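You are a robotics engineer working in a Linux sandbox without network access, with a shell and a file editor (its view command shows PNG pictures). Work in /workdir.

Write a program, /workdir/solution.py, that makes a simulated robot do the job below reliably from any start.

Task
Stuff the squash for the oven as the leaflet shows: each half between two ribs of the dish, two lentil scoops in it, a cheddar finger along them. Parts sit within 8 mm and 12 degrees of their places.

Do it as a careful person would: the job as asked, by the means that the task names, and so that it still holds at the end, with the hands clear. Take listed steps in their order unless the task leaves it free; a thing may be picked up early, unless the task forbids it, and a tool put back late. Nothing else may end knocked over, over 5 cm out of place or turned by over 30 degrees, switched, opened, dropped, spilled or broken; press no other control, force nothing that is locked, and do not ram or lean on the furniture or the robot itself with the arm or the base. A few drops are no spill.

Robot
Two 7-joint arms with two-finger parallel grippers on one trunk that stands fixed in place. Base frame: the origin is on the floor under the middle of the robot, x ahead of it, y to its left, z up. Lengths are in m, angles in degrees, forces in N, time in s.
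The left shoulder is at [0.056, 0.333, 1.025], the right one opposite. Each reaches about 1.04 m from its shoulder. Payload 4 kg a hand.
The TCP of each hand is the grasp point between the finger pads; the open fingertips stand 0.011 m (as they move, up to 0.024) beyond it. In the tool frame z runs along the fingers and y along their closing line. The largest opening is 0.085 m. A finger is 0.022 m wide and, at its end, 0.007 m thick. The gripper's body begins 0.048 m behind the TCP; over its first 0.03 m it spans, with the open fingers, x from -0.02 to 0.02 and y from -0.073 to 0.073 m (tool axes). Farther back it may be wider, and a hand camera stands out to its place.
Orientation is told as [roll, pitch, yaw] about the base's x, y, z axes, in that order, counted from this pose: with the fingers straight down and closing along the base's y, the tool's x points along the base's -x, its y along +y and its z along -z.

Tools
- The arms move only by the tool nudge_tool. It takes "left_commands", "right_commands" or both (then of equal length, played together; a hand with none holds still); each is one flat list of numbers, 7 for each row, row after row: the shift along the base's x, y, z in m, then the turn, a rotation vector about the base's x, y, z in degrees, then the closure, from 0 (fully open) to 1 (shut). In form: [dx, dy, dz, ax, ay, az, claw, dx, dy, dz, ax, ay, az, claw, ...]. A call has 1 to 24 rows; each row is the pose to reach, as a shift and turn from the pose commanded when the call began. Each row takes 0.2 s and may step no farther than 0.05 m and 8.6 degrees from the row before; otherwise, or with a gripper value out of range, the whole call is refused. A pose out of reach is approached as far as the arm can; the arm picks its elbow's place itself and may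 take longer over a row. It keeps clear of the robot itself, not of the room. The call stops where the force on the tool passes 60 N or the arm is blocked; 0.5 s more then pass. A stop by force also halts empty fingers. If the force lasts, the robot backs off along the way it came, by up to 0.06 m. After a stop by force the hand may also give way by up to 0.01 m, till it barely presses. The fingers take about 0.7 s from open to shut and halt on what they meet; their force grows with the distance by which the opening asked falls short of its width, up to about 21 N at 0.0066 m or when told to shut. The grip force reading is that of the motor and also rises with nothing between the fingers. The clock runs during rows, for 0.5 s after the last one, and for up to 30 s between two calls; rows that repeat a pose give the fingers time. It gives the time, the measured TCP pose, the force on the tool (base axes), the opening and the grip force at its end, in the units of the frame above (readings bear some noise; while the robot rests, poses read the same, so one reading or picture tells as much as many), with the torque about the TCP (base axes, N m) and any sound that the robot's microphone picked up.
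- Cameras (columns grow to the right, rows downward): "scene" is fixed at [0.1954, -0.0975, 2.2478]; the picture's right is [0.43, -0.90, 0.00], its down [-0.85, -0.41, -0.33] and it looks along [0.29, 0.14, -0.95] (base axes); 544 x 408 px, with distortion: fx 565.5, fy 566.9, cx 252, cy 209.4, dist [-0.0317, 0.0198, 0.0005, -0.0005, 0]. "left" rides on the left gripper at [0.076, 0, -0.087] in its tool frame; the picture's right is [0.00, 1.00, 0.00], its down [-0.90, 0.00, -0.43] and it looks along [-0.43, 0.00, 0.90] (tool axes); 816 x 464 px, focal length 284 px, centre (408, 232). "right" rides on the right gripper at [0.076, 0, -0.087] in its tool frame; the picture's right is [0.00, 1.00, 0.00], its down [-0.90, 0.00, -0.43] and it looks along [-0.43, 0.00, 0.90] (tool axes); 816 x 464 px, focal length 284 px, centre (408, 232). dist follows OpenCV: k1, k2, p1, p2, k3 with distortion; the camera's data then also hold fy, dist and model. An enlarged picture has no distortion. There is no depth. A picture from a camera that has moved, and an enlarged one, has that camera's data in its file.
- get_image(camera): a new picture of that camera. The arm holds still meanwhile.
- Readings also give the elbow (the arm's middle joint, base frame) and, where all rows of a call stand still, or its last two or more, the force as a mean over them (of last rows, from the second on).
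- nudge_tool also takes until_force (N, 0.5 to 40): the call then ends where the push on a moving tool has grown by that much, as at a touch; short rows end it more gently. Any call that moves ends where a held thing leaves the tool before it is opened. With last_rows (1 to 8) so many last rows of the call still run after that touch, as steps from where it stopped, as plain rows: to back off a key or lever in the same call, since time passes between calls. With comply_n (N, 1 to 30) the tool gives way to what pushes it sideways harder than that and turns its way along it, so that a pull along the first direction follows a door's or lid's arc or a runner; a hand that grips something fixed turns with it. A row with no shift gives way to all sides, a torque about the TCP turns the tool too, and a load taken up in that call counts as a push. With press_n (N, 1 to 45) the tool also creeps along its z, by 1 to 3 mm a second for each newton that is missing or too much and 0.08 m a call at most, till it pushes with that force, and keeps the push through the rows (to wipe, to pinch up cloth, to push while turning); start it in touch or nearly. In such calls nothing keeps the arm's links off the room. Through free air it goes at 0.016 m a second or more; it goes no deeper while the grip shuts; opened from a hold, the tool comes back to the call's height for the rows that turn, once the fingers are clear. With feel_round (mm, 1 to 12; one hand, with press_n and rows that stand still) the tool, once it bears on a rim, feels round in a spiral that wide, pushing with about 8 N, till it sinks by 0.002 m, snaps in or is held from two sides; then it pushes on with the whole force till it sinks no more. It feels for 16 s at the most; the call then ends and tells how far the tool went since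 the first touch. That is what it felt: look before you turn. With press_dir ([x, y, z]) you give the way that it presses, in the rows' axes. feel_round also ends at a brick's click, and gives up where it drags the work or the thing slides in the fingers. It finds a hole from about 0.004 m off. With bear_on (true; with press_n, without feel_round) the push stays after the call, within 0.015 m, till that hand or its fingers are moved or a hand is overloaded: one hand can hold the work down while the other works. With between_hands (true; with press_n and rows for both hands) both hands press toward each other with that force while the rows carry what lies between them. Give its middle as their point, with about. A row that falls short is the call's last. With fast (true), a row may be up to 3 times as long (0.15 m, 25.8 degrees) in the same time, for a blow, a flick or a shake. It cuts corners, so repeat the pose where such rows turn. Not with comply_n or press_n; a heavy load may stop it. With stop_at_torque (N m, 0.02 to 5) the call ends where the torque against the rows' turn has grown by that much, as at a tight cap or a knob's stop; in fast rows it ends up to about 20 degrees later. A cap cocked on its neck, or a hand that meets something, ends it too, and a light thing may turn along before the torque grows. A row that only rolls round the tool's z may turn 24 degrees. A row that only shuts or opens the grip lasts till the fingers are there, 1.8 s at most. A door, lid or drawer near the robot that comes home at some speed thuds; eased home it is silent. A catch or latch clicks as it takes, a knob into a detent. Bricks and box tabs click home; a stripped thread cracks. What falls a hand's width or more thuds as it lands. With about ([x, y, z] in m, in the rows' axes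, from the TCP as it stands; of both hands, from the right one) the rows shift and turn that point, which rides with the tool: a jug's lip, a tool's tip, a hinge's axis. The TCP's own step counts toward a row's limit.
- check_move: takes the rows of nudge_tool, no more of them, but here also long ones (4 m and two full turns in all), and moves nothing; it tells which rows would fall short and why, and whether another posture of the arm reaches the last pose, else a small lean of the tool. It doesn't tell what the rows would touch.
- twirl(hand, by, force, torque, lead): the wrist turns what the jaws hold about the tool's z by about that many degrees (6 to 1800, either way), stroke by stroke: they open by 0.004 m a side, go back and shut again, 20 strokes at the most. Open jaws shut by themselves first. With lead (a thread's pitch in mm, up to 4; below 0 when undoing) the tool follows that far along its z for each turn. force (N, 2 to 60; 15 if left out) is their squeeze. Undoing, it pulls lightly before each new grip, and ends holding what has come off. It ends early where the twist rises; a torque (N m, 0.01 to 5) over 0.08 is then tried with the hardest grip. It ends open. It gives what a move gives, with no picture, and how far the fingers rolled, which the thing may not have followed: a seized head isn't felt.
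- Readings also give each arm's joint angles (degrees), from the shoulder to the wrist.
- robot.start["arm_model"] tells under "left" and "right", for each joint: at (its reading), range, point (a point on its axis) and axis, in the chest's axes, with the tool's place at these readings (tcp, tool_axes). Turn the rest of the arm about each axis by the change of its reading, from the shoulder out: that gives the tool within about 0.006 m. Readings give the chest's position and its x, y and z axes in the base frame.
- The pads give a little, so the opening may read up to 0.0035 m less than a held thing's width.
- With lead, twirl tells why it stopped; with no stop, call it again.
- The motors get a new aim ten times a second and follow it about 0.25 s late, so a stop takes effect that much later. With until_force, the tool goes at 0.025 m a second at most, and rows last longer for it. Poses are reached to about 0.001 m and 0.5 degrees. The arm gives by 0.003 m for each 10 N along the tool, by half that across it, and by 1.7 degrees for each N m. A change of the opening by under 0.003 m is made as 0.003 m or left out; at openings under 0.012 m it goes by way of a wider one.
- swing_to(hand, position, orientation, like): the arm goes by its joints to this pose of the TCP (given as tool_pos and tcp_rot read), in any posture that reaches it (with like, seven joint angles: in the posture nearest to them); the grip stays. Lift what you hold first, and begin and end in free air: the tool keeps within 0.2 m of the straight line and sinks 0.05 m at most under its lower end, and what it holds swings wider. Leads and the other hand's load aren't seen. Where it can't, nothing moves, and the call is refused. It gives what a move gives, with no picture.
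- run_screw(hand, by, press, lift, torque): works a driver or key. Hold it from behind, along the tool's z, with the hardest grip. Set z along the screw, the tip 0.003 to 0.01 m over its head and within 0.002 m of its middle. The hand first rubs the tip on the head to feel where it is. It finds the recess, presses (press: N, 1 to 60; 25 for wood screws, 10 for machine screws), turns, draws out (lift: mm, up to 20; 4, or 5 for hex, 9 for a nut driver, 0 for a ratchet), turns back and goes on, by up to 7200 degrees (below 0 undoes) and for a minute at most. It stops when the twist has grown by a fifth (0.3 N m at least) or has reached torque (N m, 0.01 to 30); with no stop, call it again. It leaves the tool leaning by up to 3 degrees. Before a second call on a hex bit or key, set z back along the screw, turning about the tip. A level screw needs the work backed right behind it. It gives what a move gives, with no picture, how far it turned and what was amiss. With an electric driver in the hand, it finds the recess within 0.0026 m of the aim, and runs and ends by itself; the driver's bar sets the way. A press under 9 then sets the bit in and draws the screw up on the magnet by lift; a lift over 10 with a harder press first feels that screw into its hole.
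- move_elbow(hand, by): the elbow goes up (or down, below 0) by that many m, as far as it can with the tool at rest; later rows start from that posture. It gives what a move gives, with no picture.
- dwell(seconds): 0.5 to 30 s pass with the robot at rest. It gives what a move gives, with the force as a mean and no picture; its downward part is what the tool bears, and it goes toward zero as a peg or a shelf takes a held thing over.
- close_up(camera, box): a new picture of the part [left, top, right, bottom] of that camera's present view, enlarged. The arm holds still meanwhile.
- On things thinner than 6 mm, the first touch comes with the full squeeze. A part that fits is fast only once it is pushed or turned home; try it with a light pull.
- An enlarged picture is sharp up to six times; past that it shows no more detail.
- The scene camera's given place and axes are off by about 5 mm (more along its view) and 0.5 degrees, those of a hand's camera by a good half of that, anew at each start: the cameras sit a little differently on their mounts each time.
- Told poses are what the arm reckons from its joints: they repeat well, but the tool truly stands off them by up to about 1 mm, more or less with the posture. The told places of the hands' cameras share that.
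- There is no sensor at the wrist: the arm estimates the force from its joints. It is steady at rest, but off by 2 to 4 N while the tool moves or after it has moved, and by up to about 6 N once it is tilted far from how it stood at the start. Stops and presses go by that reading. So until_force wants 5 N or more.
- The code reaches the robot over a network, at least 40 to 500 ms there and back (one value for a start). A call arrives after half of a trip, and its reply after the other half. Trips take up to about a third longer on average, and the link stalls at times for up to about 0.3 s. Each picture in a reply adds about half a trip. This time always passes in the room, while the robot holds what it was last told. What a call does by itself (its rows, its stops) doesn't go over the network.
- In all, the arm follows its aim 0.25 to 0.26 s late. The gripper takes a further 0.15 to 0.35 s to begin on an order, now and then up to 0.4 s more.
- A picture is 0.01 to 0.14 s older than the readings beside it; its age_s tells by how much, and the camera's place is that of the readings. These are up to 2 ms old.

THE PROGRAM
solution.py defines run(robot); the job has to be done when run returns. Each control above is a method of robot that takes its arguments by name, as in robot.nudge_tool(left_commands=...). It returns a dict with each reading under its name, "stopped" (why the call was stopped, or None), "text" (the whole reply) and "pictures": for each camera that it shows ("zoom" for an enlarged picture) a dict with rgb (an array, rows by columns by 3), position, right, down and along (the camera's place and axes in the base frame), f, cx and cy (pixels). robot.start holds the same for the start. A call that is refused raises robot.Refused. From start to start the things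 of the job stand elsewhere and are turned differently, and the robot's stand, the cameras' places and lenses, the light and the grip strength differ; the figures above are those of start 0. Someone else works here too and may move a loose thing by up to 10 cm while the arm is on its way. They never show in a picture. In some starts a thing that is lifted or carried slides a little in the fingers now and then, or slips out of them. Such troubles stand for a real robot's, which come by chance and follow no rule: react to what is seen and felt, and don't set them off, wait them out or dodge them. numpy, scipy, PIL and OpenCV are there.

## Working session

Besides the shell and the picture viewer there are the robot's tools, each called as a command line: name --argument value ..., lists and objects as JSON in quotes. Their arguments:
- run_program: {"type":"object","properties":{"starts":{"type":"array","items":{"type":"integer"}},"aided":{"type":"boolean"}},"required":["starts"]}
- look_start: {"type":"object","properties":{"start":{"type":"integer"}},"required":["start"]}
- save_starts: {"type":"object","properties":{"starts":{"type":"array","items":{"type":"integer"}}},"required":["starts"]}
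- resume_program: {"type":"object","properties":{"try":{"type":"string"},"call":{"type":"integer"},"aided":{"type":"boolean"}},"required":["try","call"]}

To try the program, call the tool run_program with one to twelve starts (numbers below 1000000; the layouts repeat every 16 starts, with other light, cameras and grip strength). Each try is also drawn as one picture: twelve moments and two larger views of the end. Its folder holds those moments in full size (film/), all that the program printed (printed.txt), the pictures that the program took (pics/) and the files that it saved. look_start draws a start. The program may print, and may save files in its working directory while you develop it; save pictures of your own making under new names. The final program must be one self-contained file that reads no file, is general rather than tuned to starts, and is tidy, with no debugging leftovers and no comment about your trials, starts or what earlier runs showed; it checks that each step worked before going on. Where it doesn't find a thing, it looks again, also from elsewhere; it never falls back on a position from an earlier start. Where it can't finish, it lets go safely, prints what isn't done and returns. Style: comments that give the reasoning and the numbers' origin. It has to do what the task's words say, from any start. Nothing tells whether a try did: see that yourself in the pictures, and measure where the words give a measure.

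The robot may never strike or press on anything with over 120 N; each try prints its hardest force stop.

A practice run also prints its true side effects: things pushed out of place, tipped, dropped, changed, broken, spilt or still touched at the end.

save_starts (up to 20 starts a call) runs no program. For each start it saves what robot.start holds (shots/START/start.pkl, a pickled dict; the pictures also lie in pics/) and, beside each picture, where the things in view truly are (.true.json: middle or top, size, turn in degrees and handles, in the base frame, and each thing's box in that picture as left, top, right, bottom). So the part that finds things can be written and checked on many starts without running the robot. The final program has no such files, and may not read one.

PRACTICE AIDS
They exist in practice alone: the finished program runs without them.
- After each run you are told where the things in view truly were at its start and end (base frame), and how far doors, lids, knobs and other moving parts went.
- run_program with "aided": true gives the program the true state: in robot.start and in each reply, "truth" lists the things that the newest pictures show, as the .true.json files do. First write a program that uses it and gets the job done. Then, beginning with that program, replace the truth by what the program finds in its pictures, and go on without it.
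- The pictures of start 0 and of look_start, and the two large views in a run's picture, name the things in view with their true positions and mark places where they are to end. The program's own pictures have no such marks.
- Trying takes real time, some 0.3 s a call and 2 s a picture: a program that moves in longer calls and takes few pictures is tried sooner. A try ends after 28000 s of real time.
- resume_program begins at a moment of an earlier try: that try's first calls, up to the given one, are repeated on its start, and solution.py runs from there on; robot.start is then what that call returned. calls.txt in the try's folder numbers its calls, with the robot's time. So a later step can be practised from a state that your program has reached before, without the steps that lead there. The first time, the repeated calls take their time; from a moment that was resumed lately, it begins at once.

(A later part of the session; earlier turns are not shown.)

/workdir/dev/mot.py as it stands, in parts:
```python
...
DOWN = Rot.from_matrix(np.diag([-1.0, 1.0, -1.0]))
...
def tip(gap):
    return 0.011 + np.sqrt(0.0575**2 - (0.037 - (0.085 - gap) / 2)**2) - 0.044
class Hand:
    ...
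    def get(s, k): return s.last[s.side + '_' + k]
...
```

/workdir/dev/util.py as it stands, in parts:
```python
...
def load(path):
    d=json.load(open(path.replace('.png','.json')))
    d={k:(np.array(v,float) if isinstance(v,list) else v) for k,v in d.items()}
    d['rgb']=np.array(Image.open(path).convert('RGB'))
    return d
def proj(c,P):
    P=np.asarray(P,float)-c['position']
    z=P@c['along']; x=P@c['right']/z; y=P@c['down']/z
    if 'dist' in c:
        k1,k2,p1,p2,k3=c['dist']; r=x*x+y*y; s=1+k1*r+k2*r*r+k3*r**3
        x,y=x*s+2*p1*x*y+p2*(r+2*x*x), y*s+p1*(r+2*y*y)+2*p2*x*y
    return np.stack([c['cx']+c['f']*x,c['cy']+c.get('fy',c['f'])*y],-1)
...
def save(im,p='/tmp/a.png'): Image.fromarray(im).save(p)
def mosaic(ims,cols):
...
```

View /tmp/a.png

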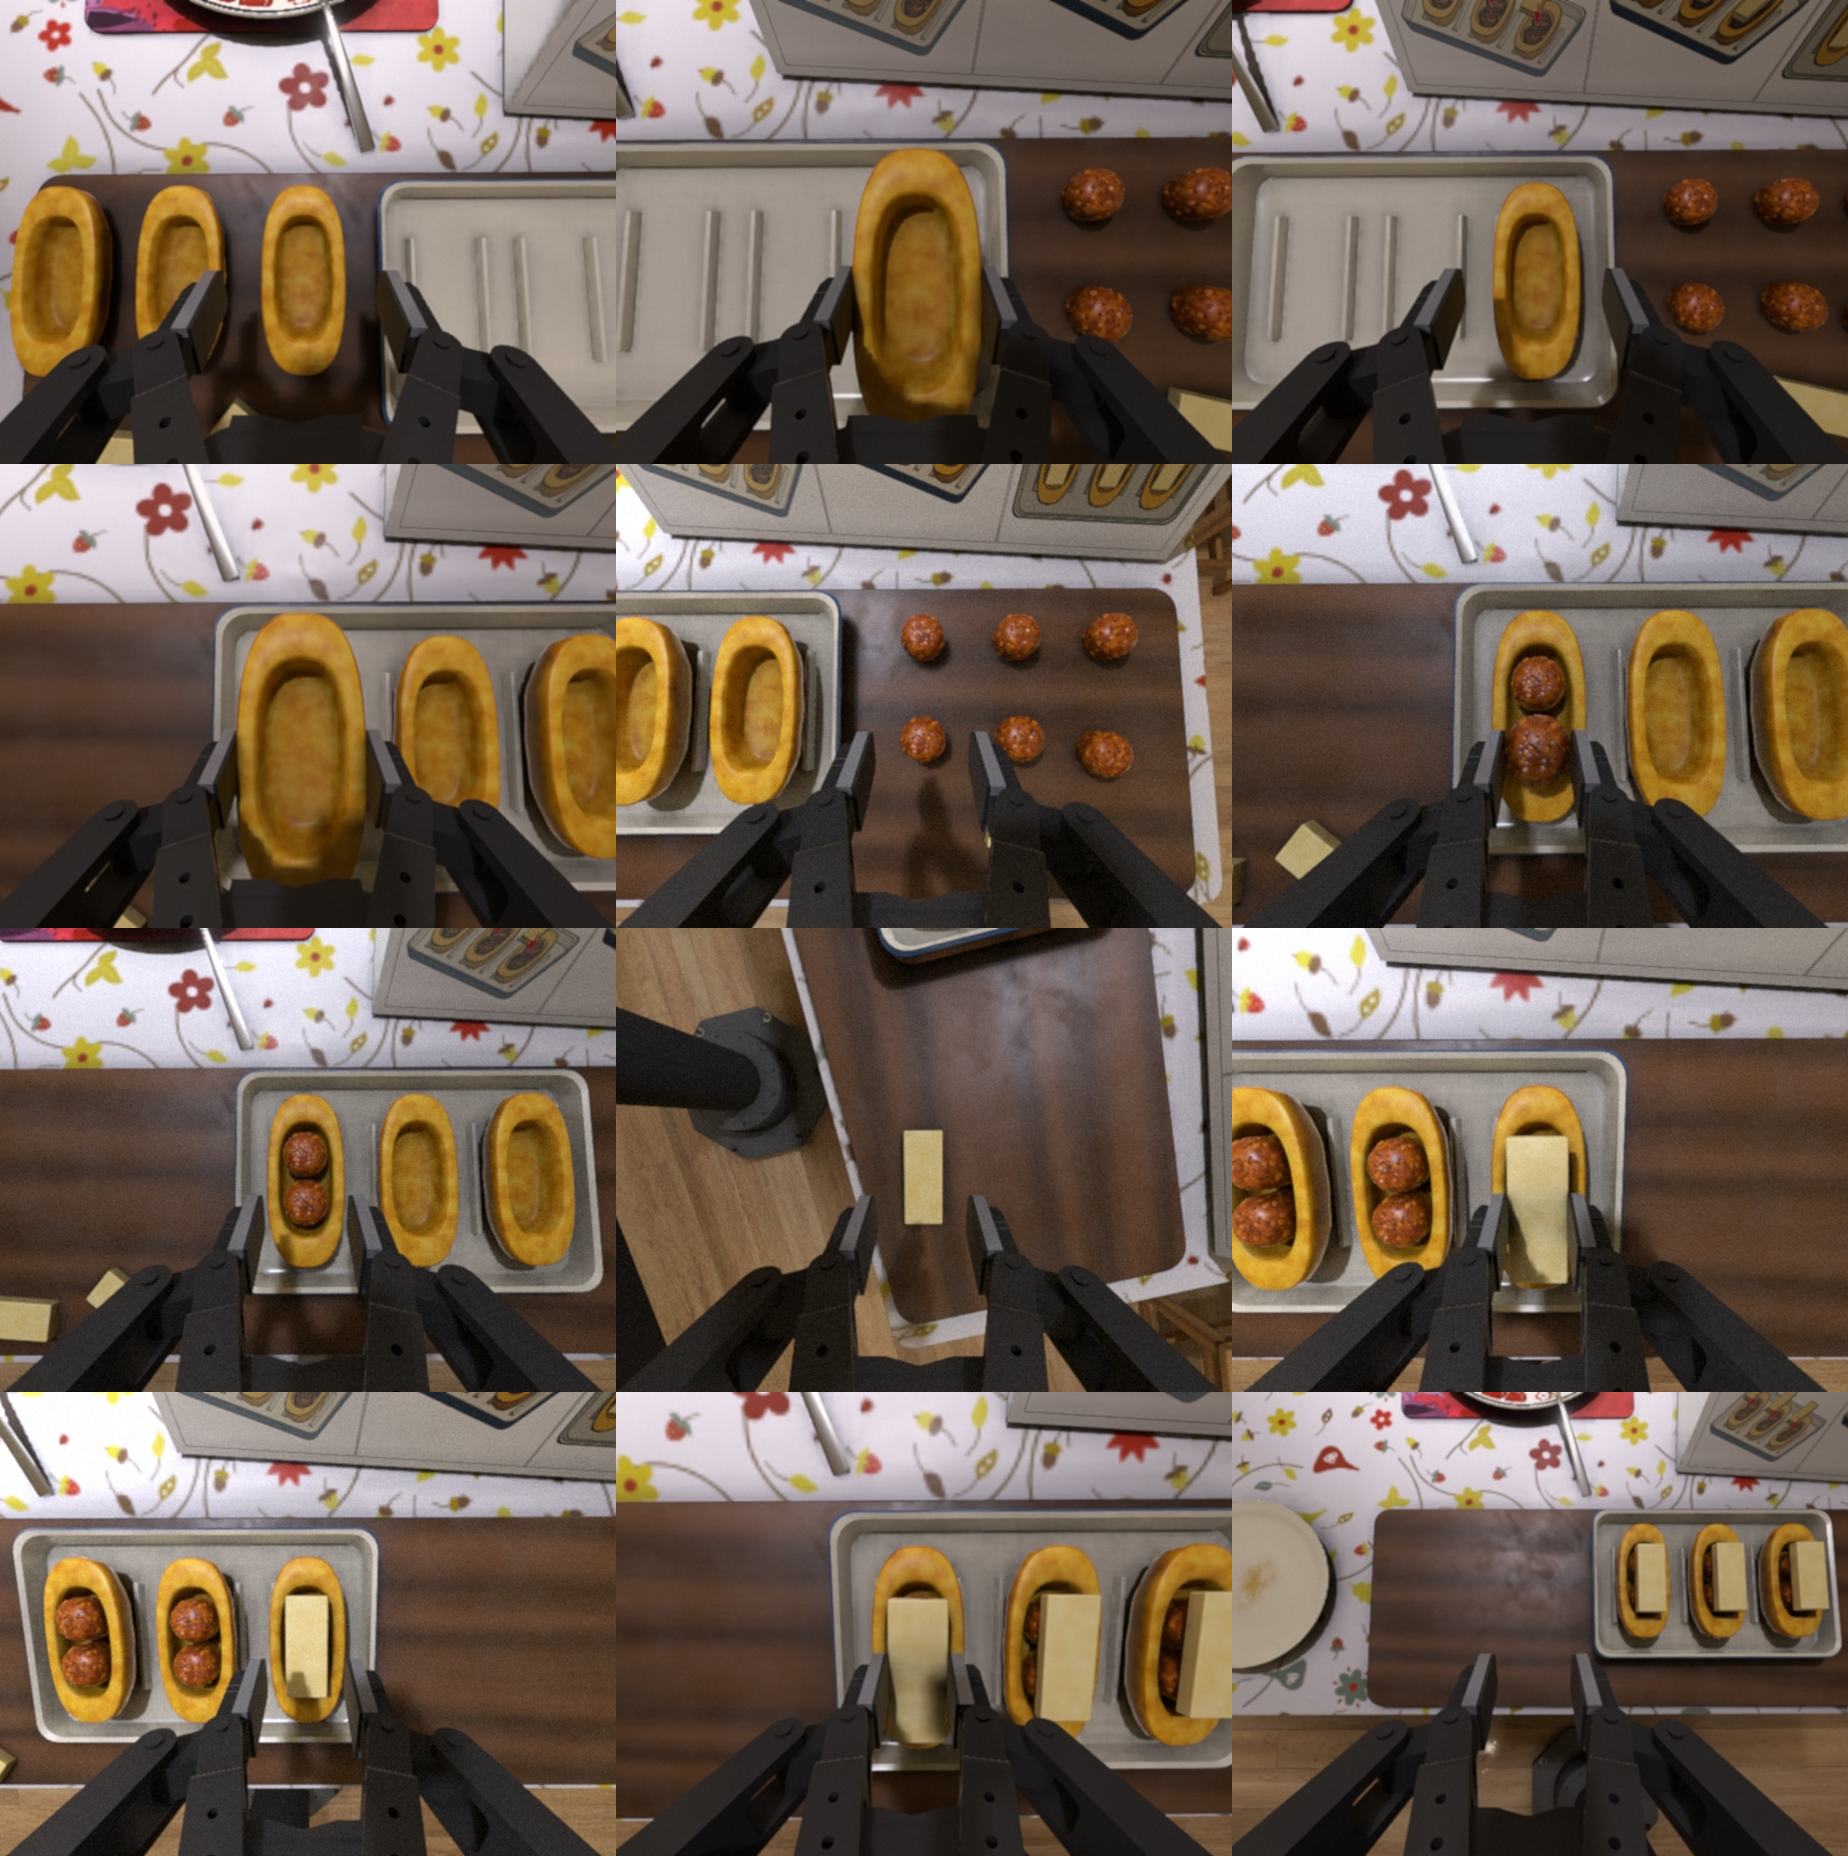

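```bash
cd /workdir && cat > dev/data.py <<'E'
import sys; sys.path.insert(0,'/workdir/dev')
from util import *
from mot import *
def frames(path):
    """pictures with the readings that came before them"""
    o=pickle.load(open(path,'rb')); last=None; out=[]
    for r in o:
        if 'left_tool_pos' in r: last=r
        if r.get('pictures'):
            k,c=list(r['pictures'].items())[0]
            d=[np.linalg.norm(c['position']-np.array(last[s+'_tool_pos'])) for s in ('left','right')]
            side=('left','right')[int(np.argmin(d))]
            R=(Rot.from_euler('xyz',last[side+'_tcp_rot'],degrees=True)*DOWN).as_matrix()
            out.append(dict(tag=r.get('tag',''),zoom=k=='zoom',cam=c,side=side,p=np.array(last[side+'_tool_pos']),R=R,gap=last[side+'_finger_gap'],truth=r.get('truth')))
    return out
E
cat > /tmp/v.py <<'E'
import sys; sys.path.insert(0,'dev')
from data import *
ims=[]
for s in (0,1,3,5,6):
    F=frames(f'runs/006_start{s}/out.pkl')
    for f in F:
        if f['zoom']:
            c=f['cam']; im=c['rgb'].copy()
            print(s,f['side'],im.shape,c['f'],c['cx'],c['cy'],f['gap'],np.round(f['R'].T@(c['position']-f['p']),4),np.round(f['R'].T@c['along'],4),np.round(f['R'].T@c['right'],4))
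            im=(255*(im/255.)**0.6).astype(np.uint8)
            g=f['gap']/2; t=tip(f['gap'])
            for sg in (1,-1):
                P=np.array([[.011,g+.007,t-.03],[.011,g+.007,t],[.011,g,t],[-.011,g,t],[-.011,g,t-.03]])*[1,sg,1]
                uv=proj(c,f['p']+P@f['R'].T)-.5
                cv2.polylines(im,[np.round(uv*16).astype(np.int32)],False,(0,255,0),1,cv2.LINE_AA,4)
            ims.append(im[40:340])
save(mosaic(ims,2))
E
python3 /tmp/v.py
```

```text
0 left (464, 816, 3) 732.5 408.0 5.2 0.0851 [ 0.0767 -0.0015 -0.0857] [-4.298e-01 -9.000e-04  9.029e-01] [8.0e-04 1.0e+00 1.4e-03]
0 right (464, 816, 3) 732.5 408.0 5.2 0.0851 [ 0.0763  0.0001 -0.0856] [-4.309e-01 -1.000e-04  9.024e-01] [2.e-04 1.e+00 2.e-04]
1 left (464, 816, 3) 732.5 408.0 5.2 0.0853 [ 0.0751  0.0006 -0.0867] [-0.4291  0.0014  0.9032] [ 1.6e-03  1.0e+00 -8.0e-04]
1 right (464, 816, 3) 732.5 408.0 5.2 0.0853 [ 0.0759 -0.0004 -0.0868] [-4.298e-01  3.000e-04  9.029e-01] [1.8e-03 1.0e+00 6.0e-04]
3 left (464, 816, 3) 732.5 408.0 5.2 0.0852 [ 0.0751 -0.0003 -0.0868] [-4.324e-01  5.000e-04  9.017e-01] [2.e-03 1.e+00 5.e-04]
3 right (464, 816, 3) 732.5 408.0 5.2 0.0852 [ 0.0759 -0.0006 -0.0864] [-4.320e-01  6.000e-04  9.018e-01] [1.8e-03 1.0e+00 1.0e-04]
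5 left (464, 816, 3) 732.5 408.0 5.2 0.0851 [ 0.075   0.0006 -0.0867] [-4.303e-01 -4.000e-04  9.028e-01] [-2.3e-03  1.0e+00 -7.0e-04]
5 right (464, 816, 3) 732.5 408.0 5.2 0.0851 [ 0.076  -0.0006 -0.087 ] [-4.284e-01 -1.000e-04  9.036e-01] [-1.5e-03  1.0e+00 -6.0e-04]
6 left (464, 816, 3) 732.5 408.0 5.2 0.0852 [ 0.0752 -0.0016 -0.0865] [-4.304e-01 -5.000e-04  9.026e-01] [-0.e+00  1.e+00  6.e-04]
6 right (464, 816, 3) 732.5 408.0 5.2 0.0852 [ 0.0763 -0.0008 -0.0863] [-4.307e-01 -5.000e-04  9.024e-01] [8.e-04 1.e+00 9.e-04]
```

View /tmp/a.png

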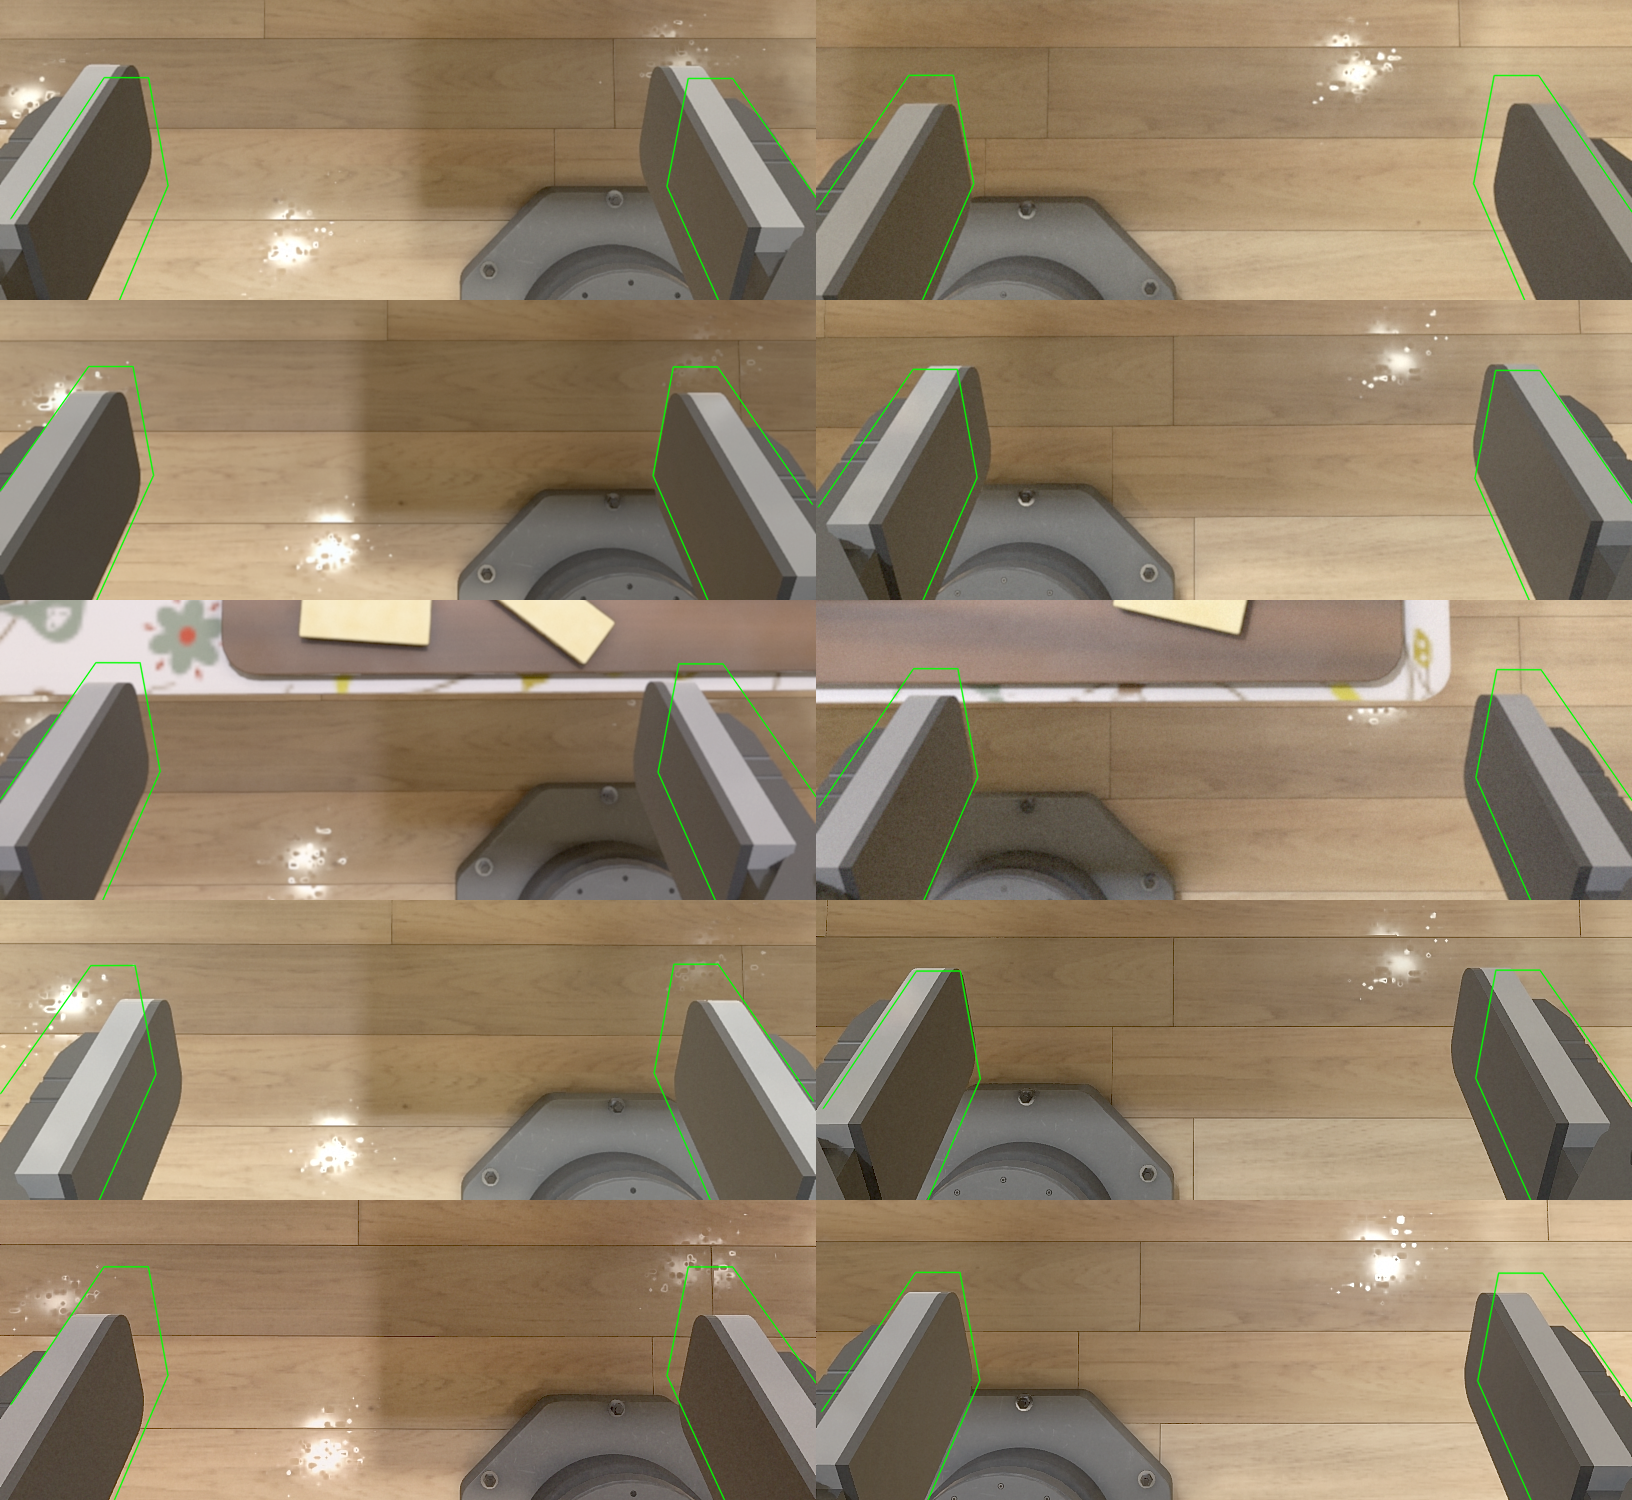

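```bash
cd /workdir && cat > /tmp/v.py <<'E'
import sys; sys.path.insert(0,'dev')
from data import *
np.set_printoptions(precision=2,suppress=True,linewidth=200)
def samp(c,P):
    uv=proj(c,P); ok=(uv[:,0]>2)&(uv[:,0]<813)&(uv[:,1]>2)&(uv[:,1]<265)
    uv=uv[ok].astype(int); return cv2.GaussianBlur(c['rgb'],(0,0),1.0)[uv[:,1],uv[:,0]].astype(float)
rng=np.random.default_rng(0)
for s in (0,1,3,5,6):
    F=frames(f'runs/006_start{s}/out.pkl')
    for side in ('left','right'):
        M=np.array([f['R'].T@(f['cam']['position']-f['p']) for f in F if f['side']==side])
        print(s,side,'mount sd',M.std(0)*1000)
        acc={}
        for f in F:
            if f['side']!=side or f['zoom']: continue
            c=f['cam']; rgb=c['rgb'].astype(float)
            for t in f['truth']:
                n=t['name']; ce=np.array(t['centre']); top=t['foot_top_z'][1]
                if 'held' in f['tag'] or 'after' in f['tag']: continue
                if 'scoop' in n and top<0.79: P=np.c_[ce[:2]+rng.uniform(-.005,.005,(50,2)),np.full(50,top)]; k='scoop'
                elif 'chedd' in n: P=np.c_[ce[:2]+rng.uniform(-.005,.005,(50,2)),np.full(50,top)]; k='ched'
                elif 'half' in n: P=np.c_[ce[:2]+rng.uniform(-.003,.003,(50,2))+[0.05,0],np.full(50,top)]; k='half'
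                elif 'dish' in n: P=np.c_[ce[:2]+rng.uniform(-.003,.003,(50,2))+[0.06,0.04],np.full(50,.765)]; k='dish'
                elif 'board' in n: P=np.c_[ce[:2]+rng.uniform(-1,1,(50,2))*[0.01,0.3]+[0.14,0],np.full(50,.75)]; k='cloth'
                else: continue
                acc.setdefault(k,[]).append(samp(c,P))
        for k in ('cloth','dish','half','ched','scoop'):
            a=np.concatenate(acc[k]); m=np.median(a,0); l=np.log((a+1)[:,:2]/(a+1)[:,1:]); 
            print('   ',k,m,'R/G',np.percentile(l[:,0],[10,50,90]),'G/B',np.percentile(l[:,1],[10,50,90]),'R',np.percentile(a[:,0],[10,90]))
E
python3 /tmp/v.py
```

```text
0 left mount sd [0.62 0.23 0.29]
    cloth [196. 186. 176.] R/G [0.03 0.04 0.09] G/B [0.02 0.04 0.19] R [148.2 237. ]
    dish [195.5 186.  160. ] R/G [0.04 0.05 0.05] G/B [0.1  0.14 0.15] R [173. 206.]
    half [208. 158.  53.] R/G [0.23 0.28 0.33] G/B [0.75 1.09 1.27] R [195.9 234. ]
    ched [198.5 176.  114. ] R/G [0.09 0.11 0.23] G/B [0.33 0.42 0.89] R [121.9 220. ]
    scoop [129.   66.   24.5] R/G [0.57 0.66 0.72] G/B [0.73 0.96 1.17] R [119. 146.]
0 right mount sd [0.13 0.25 0.16]
    cloth [222. 216. 208.] R/G [0.02 0.03 0.08] G/B [0.03 0.04 0.13] R [134. 245.]
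    dish [231. 179.  72.] R/G [0.03 0.21 0.3 ] G/B [0.13 1.   1.18] R [153. 237.]
    half [237. 188.  67.] R/G [0.2  0.24 0.31] G/B [0.72 1.01 1.18] R [198. 247.]
    ched [233.5 213.  146.5] R/G [0.08 0.09 0.12] G/B [0.33 0.38 0.47] R [226. 239.]
    scoop [175. 103.  62.] R/G [0.4  0.53 0.67] G/B [0.28 0.48 1.06] R [156. 195.]
1 left mount sd [0.48 0.31 0.44]
    cloth [171. 166. 156.] R/G [0.01 0.03 0.08] G/B [0.01 0.03 0.4 ] R [140. 209.]
    dish [173. 166. 144.] R/G [0.04 0.04 0.1 ] G/B [0.12 0.13 0.41] R [168. 189.]
    half [206.5 158.   58. ] R/G [0.22 0.27 0.32] G/B [0.59 1.01 1.31] R [164. 219.]
    ched [182. 166. 112.] R/G [0.08 0.09 0.11] G/B [0.32 0.39 0.45] R [175.  196.1]
numpy/_core/fromnumeric.py:3860: RuntimeWarning: Mean of empty slice.
  return _methods._mean(a, axis=axis, dtype=dtype,
numpy/_core/_methods.py:136: RuntimeWarning: invalid value encountered in divide
  ret = um.true_divide(
Traceback (most recent call last):
  File "/tmp/v.py", line 29, in <module>
    print('   ',k,m,'R/G',np.percentile(l[:,0],[10,50,90]),'G/B',np.percentile(l[:,1],[10,50,90]),'R',np.percentile(a[:,0],[10,90]))
                          ~~~~~~~~~~~~~^^^^^^^^^^^^^^^^^^^
IndexError: index -1 is out of bounds for axis 0 with size 0
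```

```bash
cd /workdir && cat > /tmp/v.py <<'E'
import sys; sys.path.insert(0,'dev')
from data import *
ims=[]
def cm(a,lo,hi): return cv2.applyColorMap(np.uint8(np.clip((a-lo)/(hi-lo),0,1)*255),cv2.COLORMAP_TURBO)[...,::-1]
for s,i in ((0,15),(1,22),(3,17),(5,19),(6,20),(6,35)):
    F=frames(f'runs/006_start{s}/out.pkl'); f=F[min(i,len(F)-1)]
    im=f['cam']['rgb'][60:400,130:700]
    g=cv2.GaussianBlur(im.astype(np.float32),(0,0),1.0)+4
    ims+= [im,cm(np.log(g[...,0]/g[...,1]),0,0.8),cm(np.log(g[...,1]/g[...,2]),0,1.2)]
save(mosaic(ims,3))
E
python3 /tmp/v.py
```

```text
(no output)
```

View /tmp/a.png

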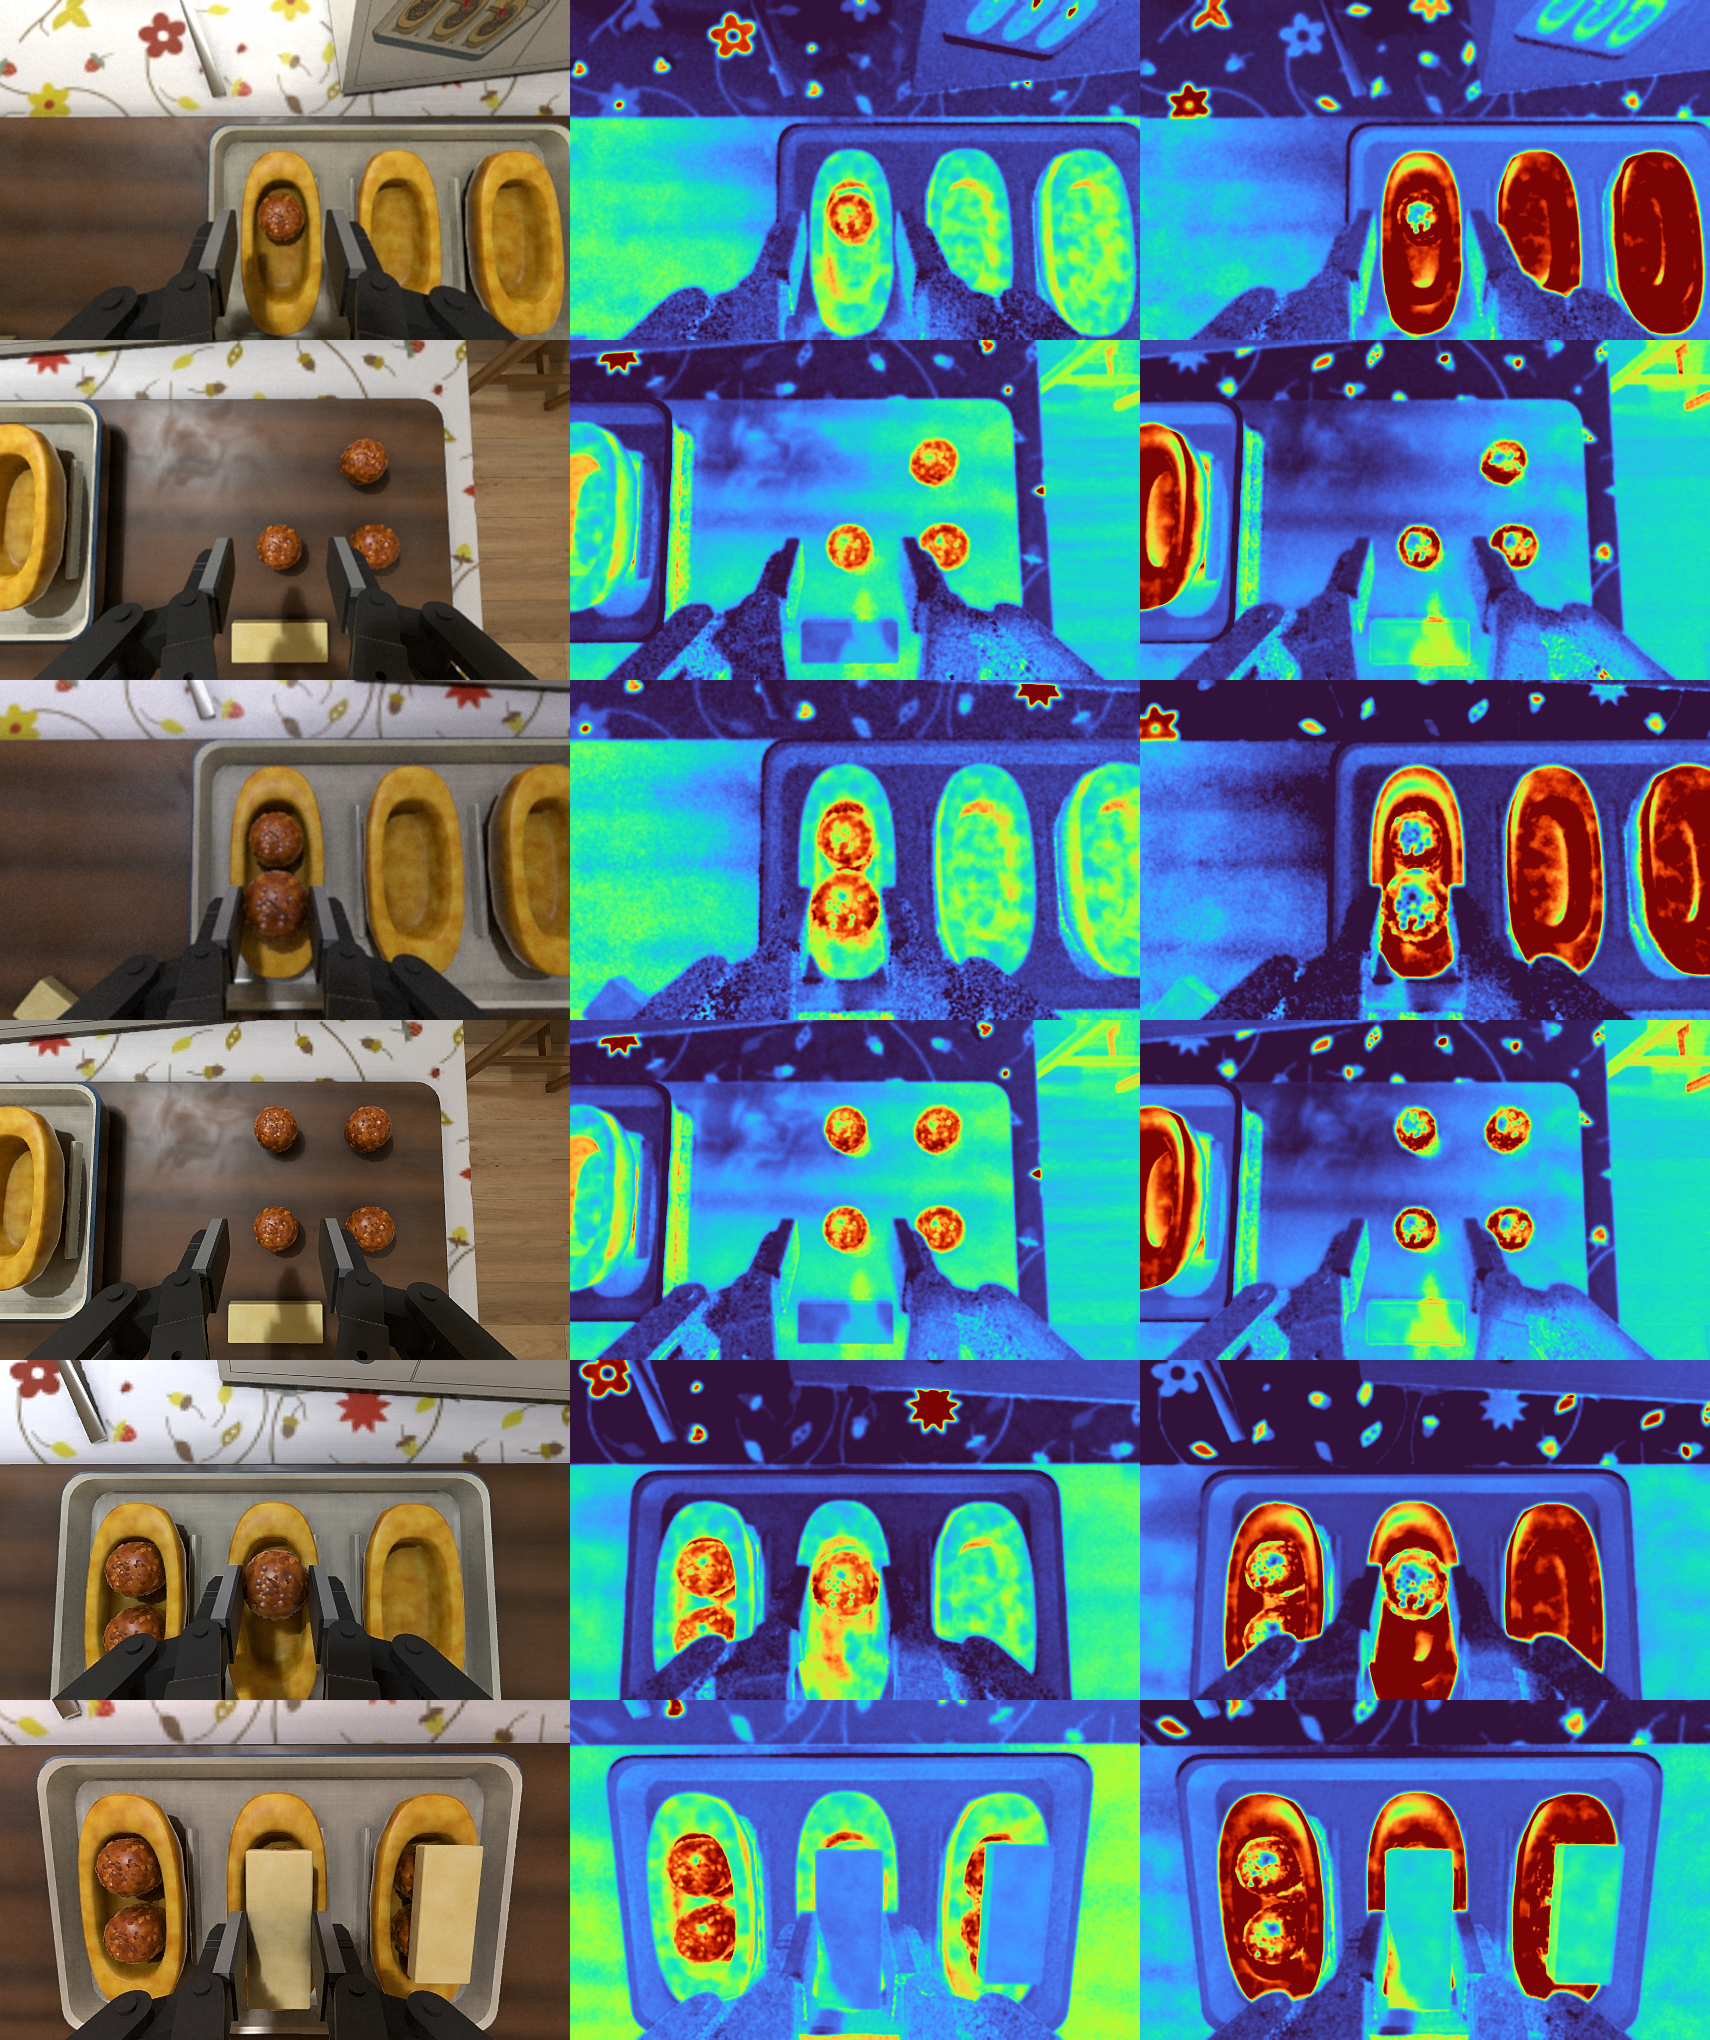

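```bash
cd /workdir && cat > /tmp/v.py <<'E'
import sys; sys.path.insert(0,'dev')
from data import *
np.set_printoptions(precision=2,suppress=True,linewidth=220)
for s in (0,1,3,5,6):
    F=frames(f'runs/006_start{s}/out.pkl')
    for side in ('left','right'):
        G=[f for f in F if f['side']==side and not f['zoom']]
        print(s,side,'mean',[int(f['cam']['rgb'].mean()) for f in G])
        print('   p90',[int(np.percentile(f['cam']['rgb'][...,1],92)) for f in G])
        print('   finger',[int(np.median(f['cam']['rgb'][440:460,130:160,1])) for f in G])
        if s==0:
            for f in G[:12]: print(f['tag'],1000*(f['R'].T@(f['cam']['position']-f['p'])))
E
python3 /tmp/v.py
```

```text
0 left mean [97, 125, 99, 93, 130, 97, 92, 128, 107, 101, 93, 90, 94, 92, 88, 97, 85]
   p90 [188, 236, 183, 177, 241, 217, 212, 242, 245, 234, 237, 186, 209, 222, 197, 219, 176]
   finger [9, 11, 8, 7, 13, 7, 5, 15, 10, 7, 28, 37, 41, 27, 33, 34, 33]
survey [ 76.66  -1.64 -85.58]
hover half [ 77.06  -1.24 -85.47]
held half [ 76.9   -1.34 -85.79]
after half [ 76.91  -1.19 -85.62]
hover half [ 76.65  -1.35 -85.77]
held half [ 76.9   -1.34 -85.79]
after half [ 76.7   -1.44 -85.44]
hover half [ 76.69  -1.3  -85.63]
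held half [ 76.85  -1.69 -85.7 ]
after half [ 76.85  -1.29 -85.7 ]
hover cheddar [ 74.82  -0.78 -86.33]
held cheddar [ 77.05  -1.66 -85.85]
0 right mean [100, 102, 115, 107, 105, 89, 93, 104, 101, 97, 98, 102, 101, 102, 102, 105, 105, 95, 95, 94, 111, 120]
   p90 [183, 205, 252, 240, 199, 204, 215, 195, 232, 222, 191, 220, 232, 193, 205, 212, 196, 192, 191, 182, 224, 238]
   finger [6, 50, 41, 40, 49, 33, 34, 50, 40, 38, 46, 47, 44, 50, 50, 52, 51, 45, 44, 33, 49, 55]
survey [ 76.35   0.15 -85.64]
hover scoop [ 76.6   -0.23 -85.66]
held scoop [ 76.55  -0.18 -85.57]
after scoop [ 76.63  -0.19 -85.71]
hover scoop [ 76.61  -0.23 -85.88]
held scoop [ 76.76  -0.04 -85.75]
after scoop [ 76.44  -0.34 -85.59]
hover scoop [ 76.43  -0.29 -85.76]
held scoop [ 76.58  -0.34 -86.04]
lost scoop [ 76.65  -0.34 -85.76]
hover scoop [ 76.56  -0.29 -85.81]
held scoop [ 76.53  -0.24 -85.95]
1 left mean [101, 122, 109, 104, 130, 94, 97, 136, 105, 101, 80, 94, 101, 92, 105, 95, 94]
   p90 [176, 231, 205, 208, 233, 210, 224, 238, 238, 233, 168, 198, 231, 229, 229, 218, 177]
   finger [16, 14, 34, 11, 17, 29, 10, 19, 32, 11, 40, 45, 50, 31, 49, 41, 39]
1 right mean [111, 111, 117, 113, 96, 106, 104, 115, 103, 105, 99, 107, 106, 101, 105, 97, 95, 113, 110, 84, 113, 117]
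   p90 [231, 210, 254, 253, 190, 245, 237, 220, 242, 252, 194, 239, 251, 199, 224, 209, 187, 233, 234, 149, 228, 237]
   finger [38, 57, 51, 50, 52, 49, 45, 60, 49, 51, 53, 53, 52, 54, 54, 49, 51, 62, 57, 35, 58, 59]
3 left mean [99, 120, 87, 82, 116, 93, 96, 118, 95, 101, 77, 85, 92, 77, 92, 92, 95]
   p90 [176, 216, 161, 161, 203, 202, 212, 207, 211, 226, 165, 175, 203, 203, 196, 203, 180]
   finger [7, 12, 36, 6, 13, 40, 8, 15, 38, 9, 26, 40, 44, 29, 41, 39, 38]
3 right mean [95, 97, 105, 98, 95, 92, 97, 83, 96, 89, 99, 91, 95, 94, 100, 101, 83, 94, 102, 70, 101, 108]
   p90 [183, 180, 230, 215, 163, 207, 217, 152, 218, 205, 169, 200, 218, 168, 208, 211, 142, 192, 209, 131, 200, 215]
   finger [11, 55, 47, 44, 47, 42, 45, 46, 48, 44, 50, 47, 49, 52, 54, 54, 43, 54, 56, 36, 54, 58]
5 left mean [107, 134, 110, 109, 148, 111, 114, 156, 122, 118, 88, 105, 108, 106, 114, 117, 107]
   p90 [196, 252, 208, 218, 255, 253, 254, 255, 255, 255, 184, 223, 253, 236, 253, 254, 206]
   finger [18, 50, 51, 54, 54, 54, 57, 56, 57, 56, 48, 108, 82, 28, 114, 79, 87]
5 right mean [108, 110, 89, 89, 103, 84, 93, 92, 86, 93, 97, 95, 89, 90, 94, 92, 90, 104, 93, 88, 100, 96]
   p90 [229, 210, 208, 206, 203, 197, 215, 184, 206, 226, 192, 212, 212, 182, 200, 198, 180, 214, 199, 170, 203, 199]
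   finger [41, 59, 40, 39, 58, 39, 43, 51, 42, 48, 52, 50, 46, 49, 51, 49, 49, 59, 51, 36, 53, 50]
6 left mean [105, 129, 110, 98, 142, 100, 97, 128, 109, 97, 100, 97, 98, 105, 97, 103, 103]
   p90 [174, 227, 195, 185, 241, 201, 204, 220, 227, 207, 237, 195, 204, 202, 199, 216, 181]
   finger [19, 16, 45, 39, 20, 42, 39, 18, 45, 37, 34, 46, 47, 46, 45, 45, 44]
6 right mean [109, 110, 97, 101, 113, 101, 98, 97, 102, 96, 106, 104, 92, 109, 106, 97, 100, 106, 108, 87, 112, 104]
   p90 [206, 206, 217, 226, 203, 230, 221, 179, 230, 223, 190, 229, 210, 197, 223, 205, 179, 222, 225, 155, 229, 209]
   finger [13, 57, 41, 44, 54, 46, 43, 50, 48, 46, 52, 53, 44, 56, 54, 48, 50, 57, 55, 45, 58, 51]
```

```bash
cd /workdir && cat > dev/scatter.py <<'E'
import sys,glob; sys.path.insert(0,'dev')
from data import *
def ring(a,b,z,n=2,k=32):
    t=np.linspace(0,2*np.pi,k,endpoint=False); c,s=np.cos(t),np.sin(t); r=(abs(c)**n+abs(s)**n)**(-1/n)
    return np.c_[a*r*c,b*r*s,np.full(k,z)]
SH={'half':np.r_[ring(.027,.0615,.031,2.6),ring(.016,.045,0,2.6)],'scoop':np.r_[ring(.009,.009,0),ring(.0157,.0157,.011),ring(.009,.009,.027)],
 'chedd':np.array([[x,y,z] for x in(-.014,.014) for y in(-.035,.035) for z in(0,.01)]),
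 'dish':np.array([[x,y,.026] for x in(-.132,.132) for y in(-.08,.08)]),'board':np.array([[x,y,.01] for x in(-.39,.39) for y in(-.115,.115)])}
def white(rgb):
    g=cv2.GaussianBlur(rgb.astype(np.float32),(0,0),1.5).reshape(-1,3)
    hi=g.max(1); lo=g.min(1)
    ok=(hi<245)&(hi-lo<0.3*hi)&(hi>100)
    p=g[ok]; lvl=np.percentile(p[:,1],75)
    q=p[p[:,2]/p[:,0]>np.percentile(p[:,2]/p[:,0],60)]
    return np.median(q/q[:,1:2],0)*lvl
S={k:[] for k in SH}
for path in sorted(glob.glob('runs/006*/out.pkl')):
    F=frames(path); W={}
    for f in F:
        if f['zoom']: continue
        c=f['cam']
        if f['side'] not in W: W[f['side']]=white(c['rgb']); print(path,f['side'],W[f['side']].round(),white(F[-1]['cam']['rgb']).round())
        g=cv2.GaussianBlur(c['rgb'].astype(np.float32),(0,0),1.0)/W[f['side']]
        lab=np.zeros(g.shape[:2],np.uint8)
        if not any('dish' in t['name'] for t in f['truth']): 
            f['truth']=f['truth']+[t for u in F[:2] for t in u['truth'] if 'dish' in t['name']][:1]
        for i,k in ((5,'board'),(4,'dish'),(1,'half'),(2,'scoop'),(3,'chedd')):
            for t in [t for t in f['truth'] if k in t['name']]+[t for u in F[:2] for t in u['truth'] if k in t['name'] and k=='board']:
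                P=Rot.from_euler('z',t['yaw'],degrees=True).apply(SH[k])+[*t['centre'][:2],t['foot_top_z'][0]]
                h=cv2.convexHull(proj(c,P).astype(np.int32)); cv2.fillConvexPoly(lab,h,i); cv2.polylines(lab,[h],True,0,16 if k!='dish' else 30)
        lab[265:]=0; lab[:,:120]=0; lab[:,696:]=0
        for i,k in ((5,'board'),(4,'dish'),(1,'half'),(2,'scoop'),(3,'chedd')):
            p=g[lab==i]
            if len(p): S[k].append(p[np.random.randint(len(p),size=min(len(p),1500))])
ims=[]
for fx,fy in (('hue','sat'),('hue','c'),('sat','g')):
  for k in S:
    p=np.concatenate(S[k]); r,g,b=p.T; c=r-b
    V=dict(hue=(g-b)/np.maximum(c,.02),sat=c/np.maximum(r,.02),c=c,g=g/1.25)
    H=np.histogram2d(V[fy],V[fx],100,[[0,1],[0,1]])[0]
    im=cv2.applyColorMap(np.uint8(255*np.log1p(H)/np.log1p(H.max())),cv2.COLORMAP_TURBO)[::-1,:,::-1]
    im=cv2.resize(im,(350,350),interpolation=0)
    for q in range(0,350,35): im[q]=im[q]//2+100; im[:,q]=im[:,q]//2+100
    cv2.putText(im,f'{k} x={fx} y={fy}',(5,20),0,.6,(255,255,255),2); ims.append(im)
save(mosaic(ims,5))
E
python3 dev/scatter.py
```

```text
runs/006_start0/out.pkl left [196. 187. 175.] [185. 177. 169.]
runs/006_start0/out.pkl right [218. 211. 193.] [185. 177. 169.]
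runs/006_start1/out.pkl left [182. 175. 167.] [184. 178. 171.]
runs/006_start1/out.pkl right [213. 210. 199.] [184. 178. 171.]
runs/006_start2/out.pkl left [208. 197. 188.] [199. 191. 182.]
runs/006_start2/out.pkl right [214. 207. 195.] [199. 191. 182.]
runs/006_start3/out.pkl left [175. 165. 169.] [181. 171. 177.]
runs/006_start3/out.pkl right [190. 183. 183.] [181. 171. 177.]
runs/006_start5/out.pkl left [191. 188. 181.] [204. 201. 194.]
runs/006_start5/out.pkl right [216. 213. 203.] [204. 201. 194.]
runs/006_start6/out.pkl left [187. 172. 166.] [197. 180. 175.]
runs/006_start6/out.pkl right [212. 209. 200.] [197. 180. 175.]
```

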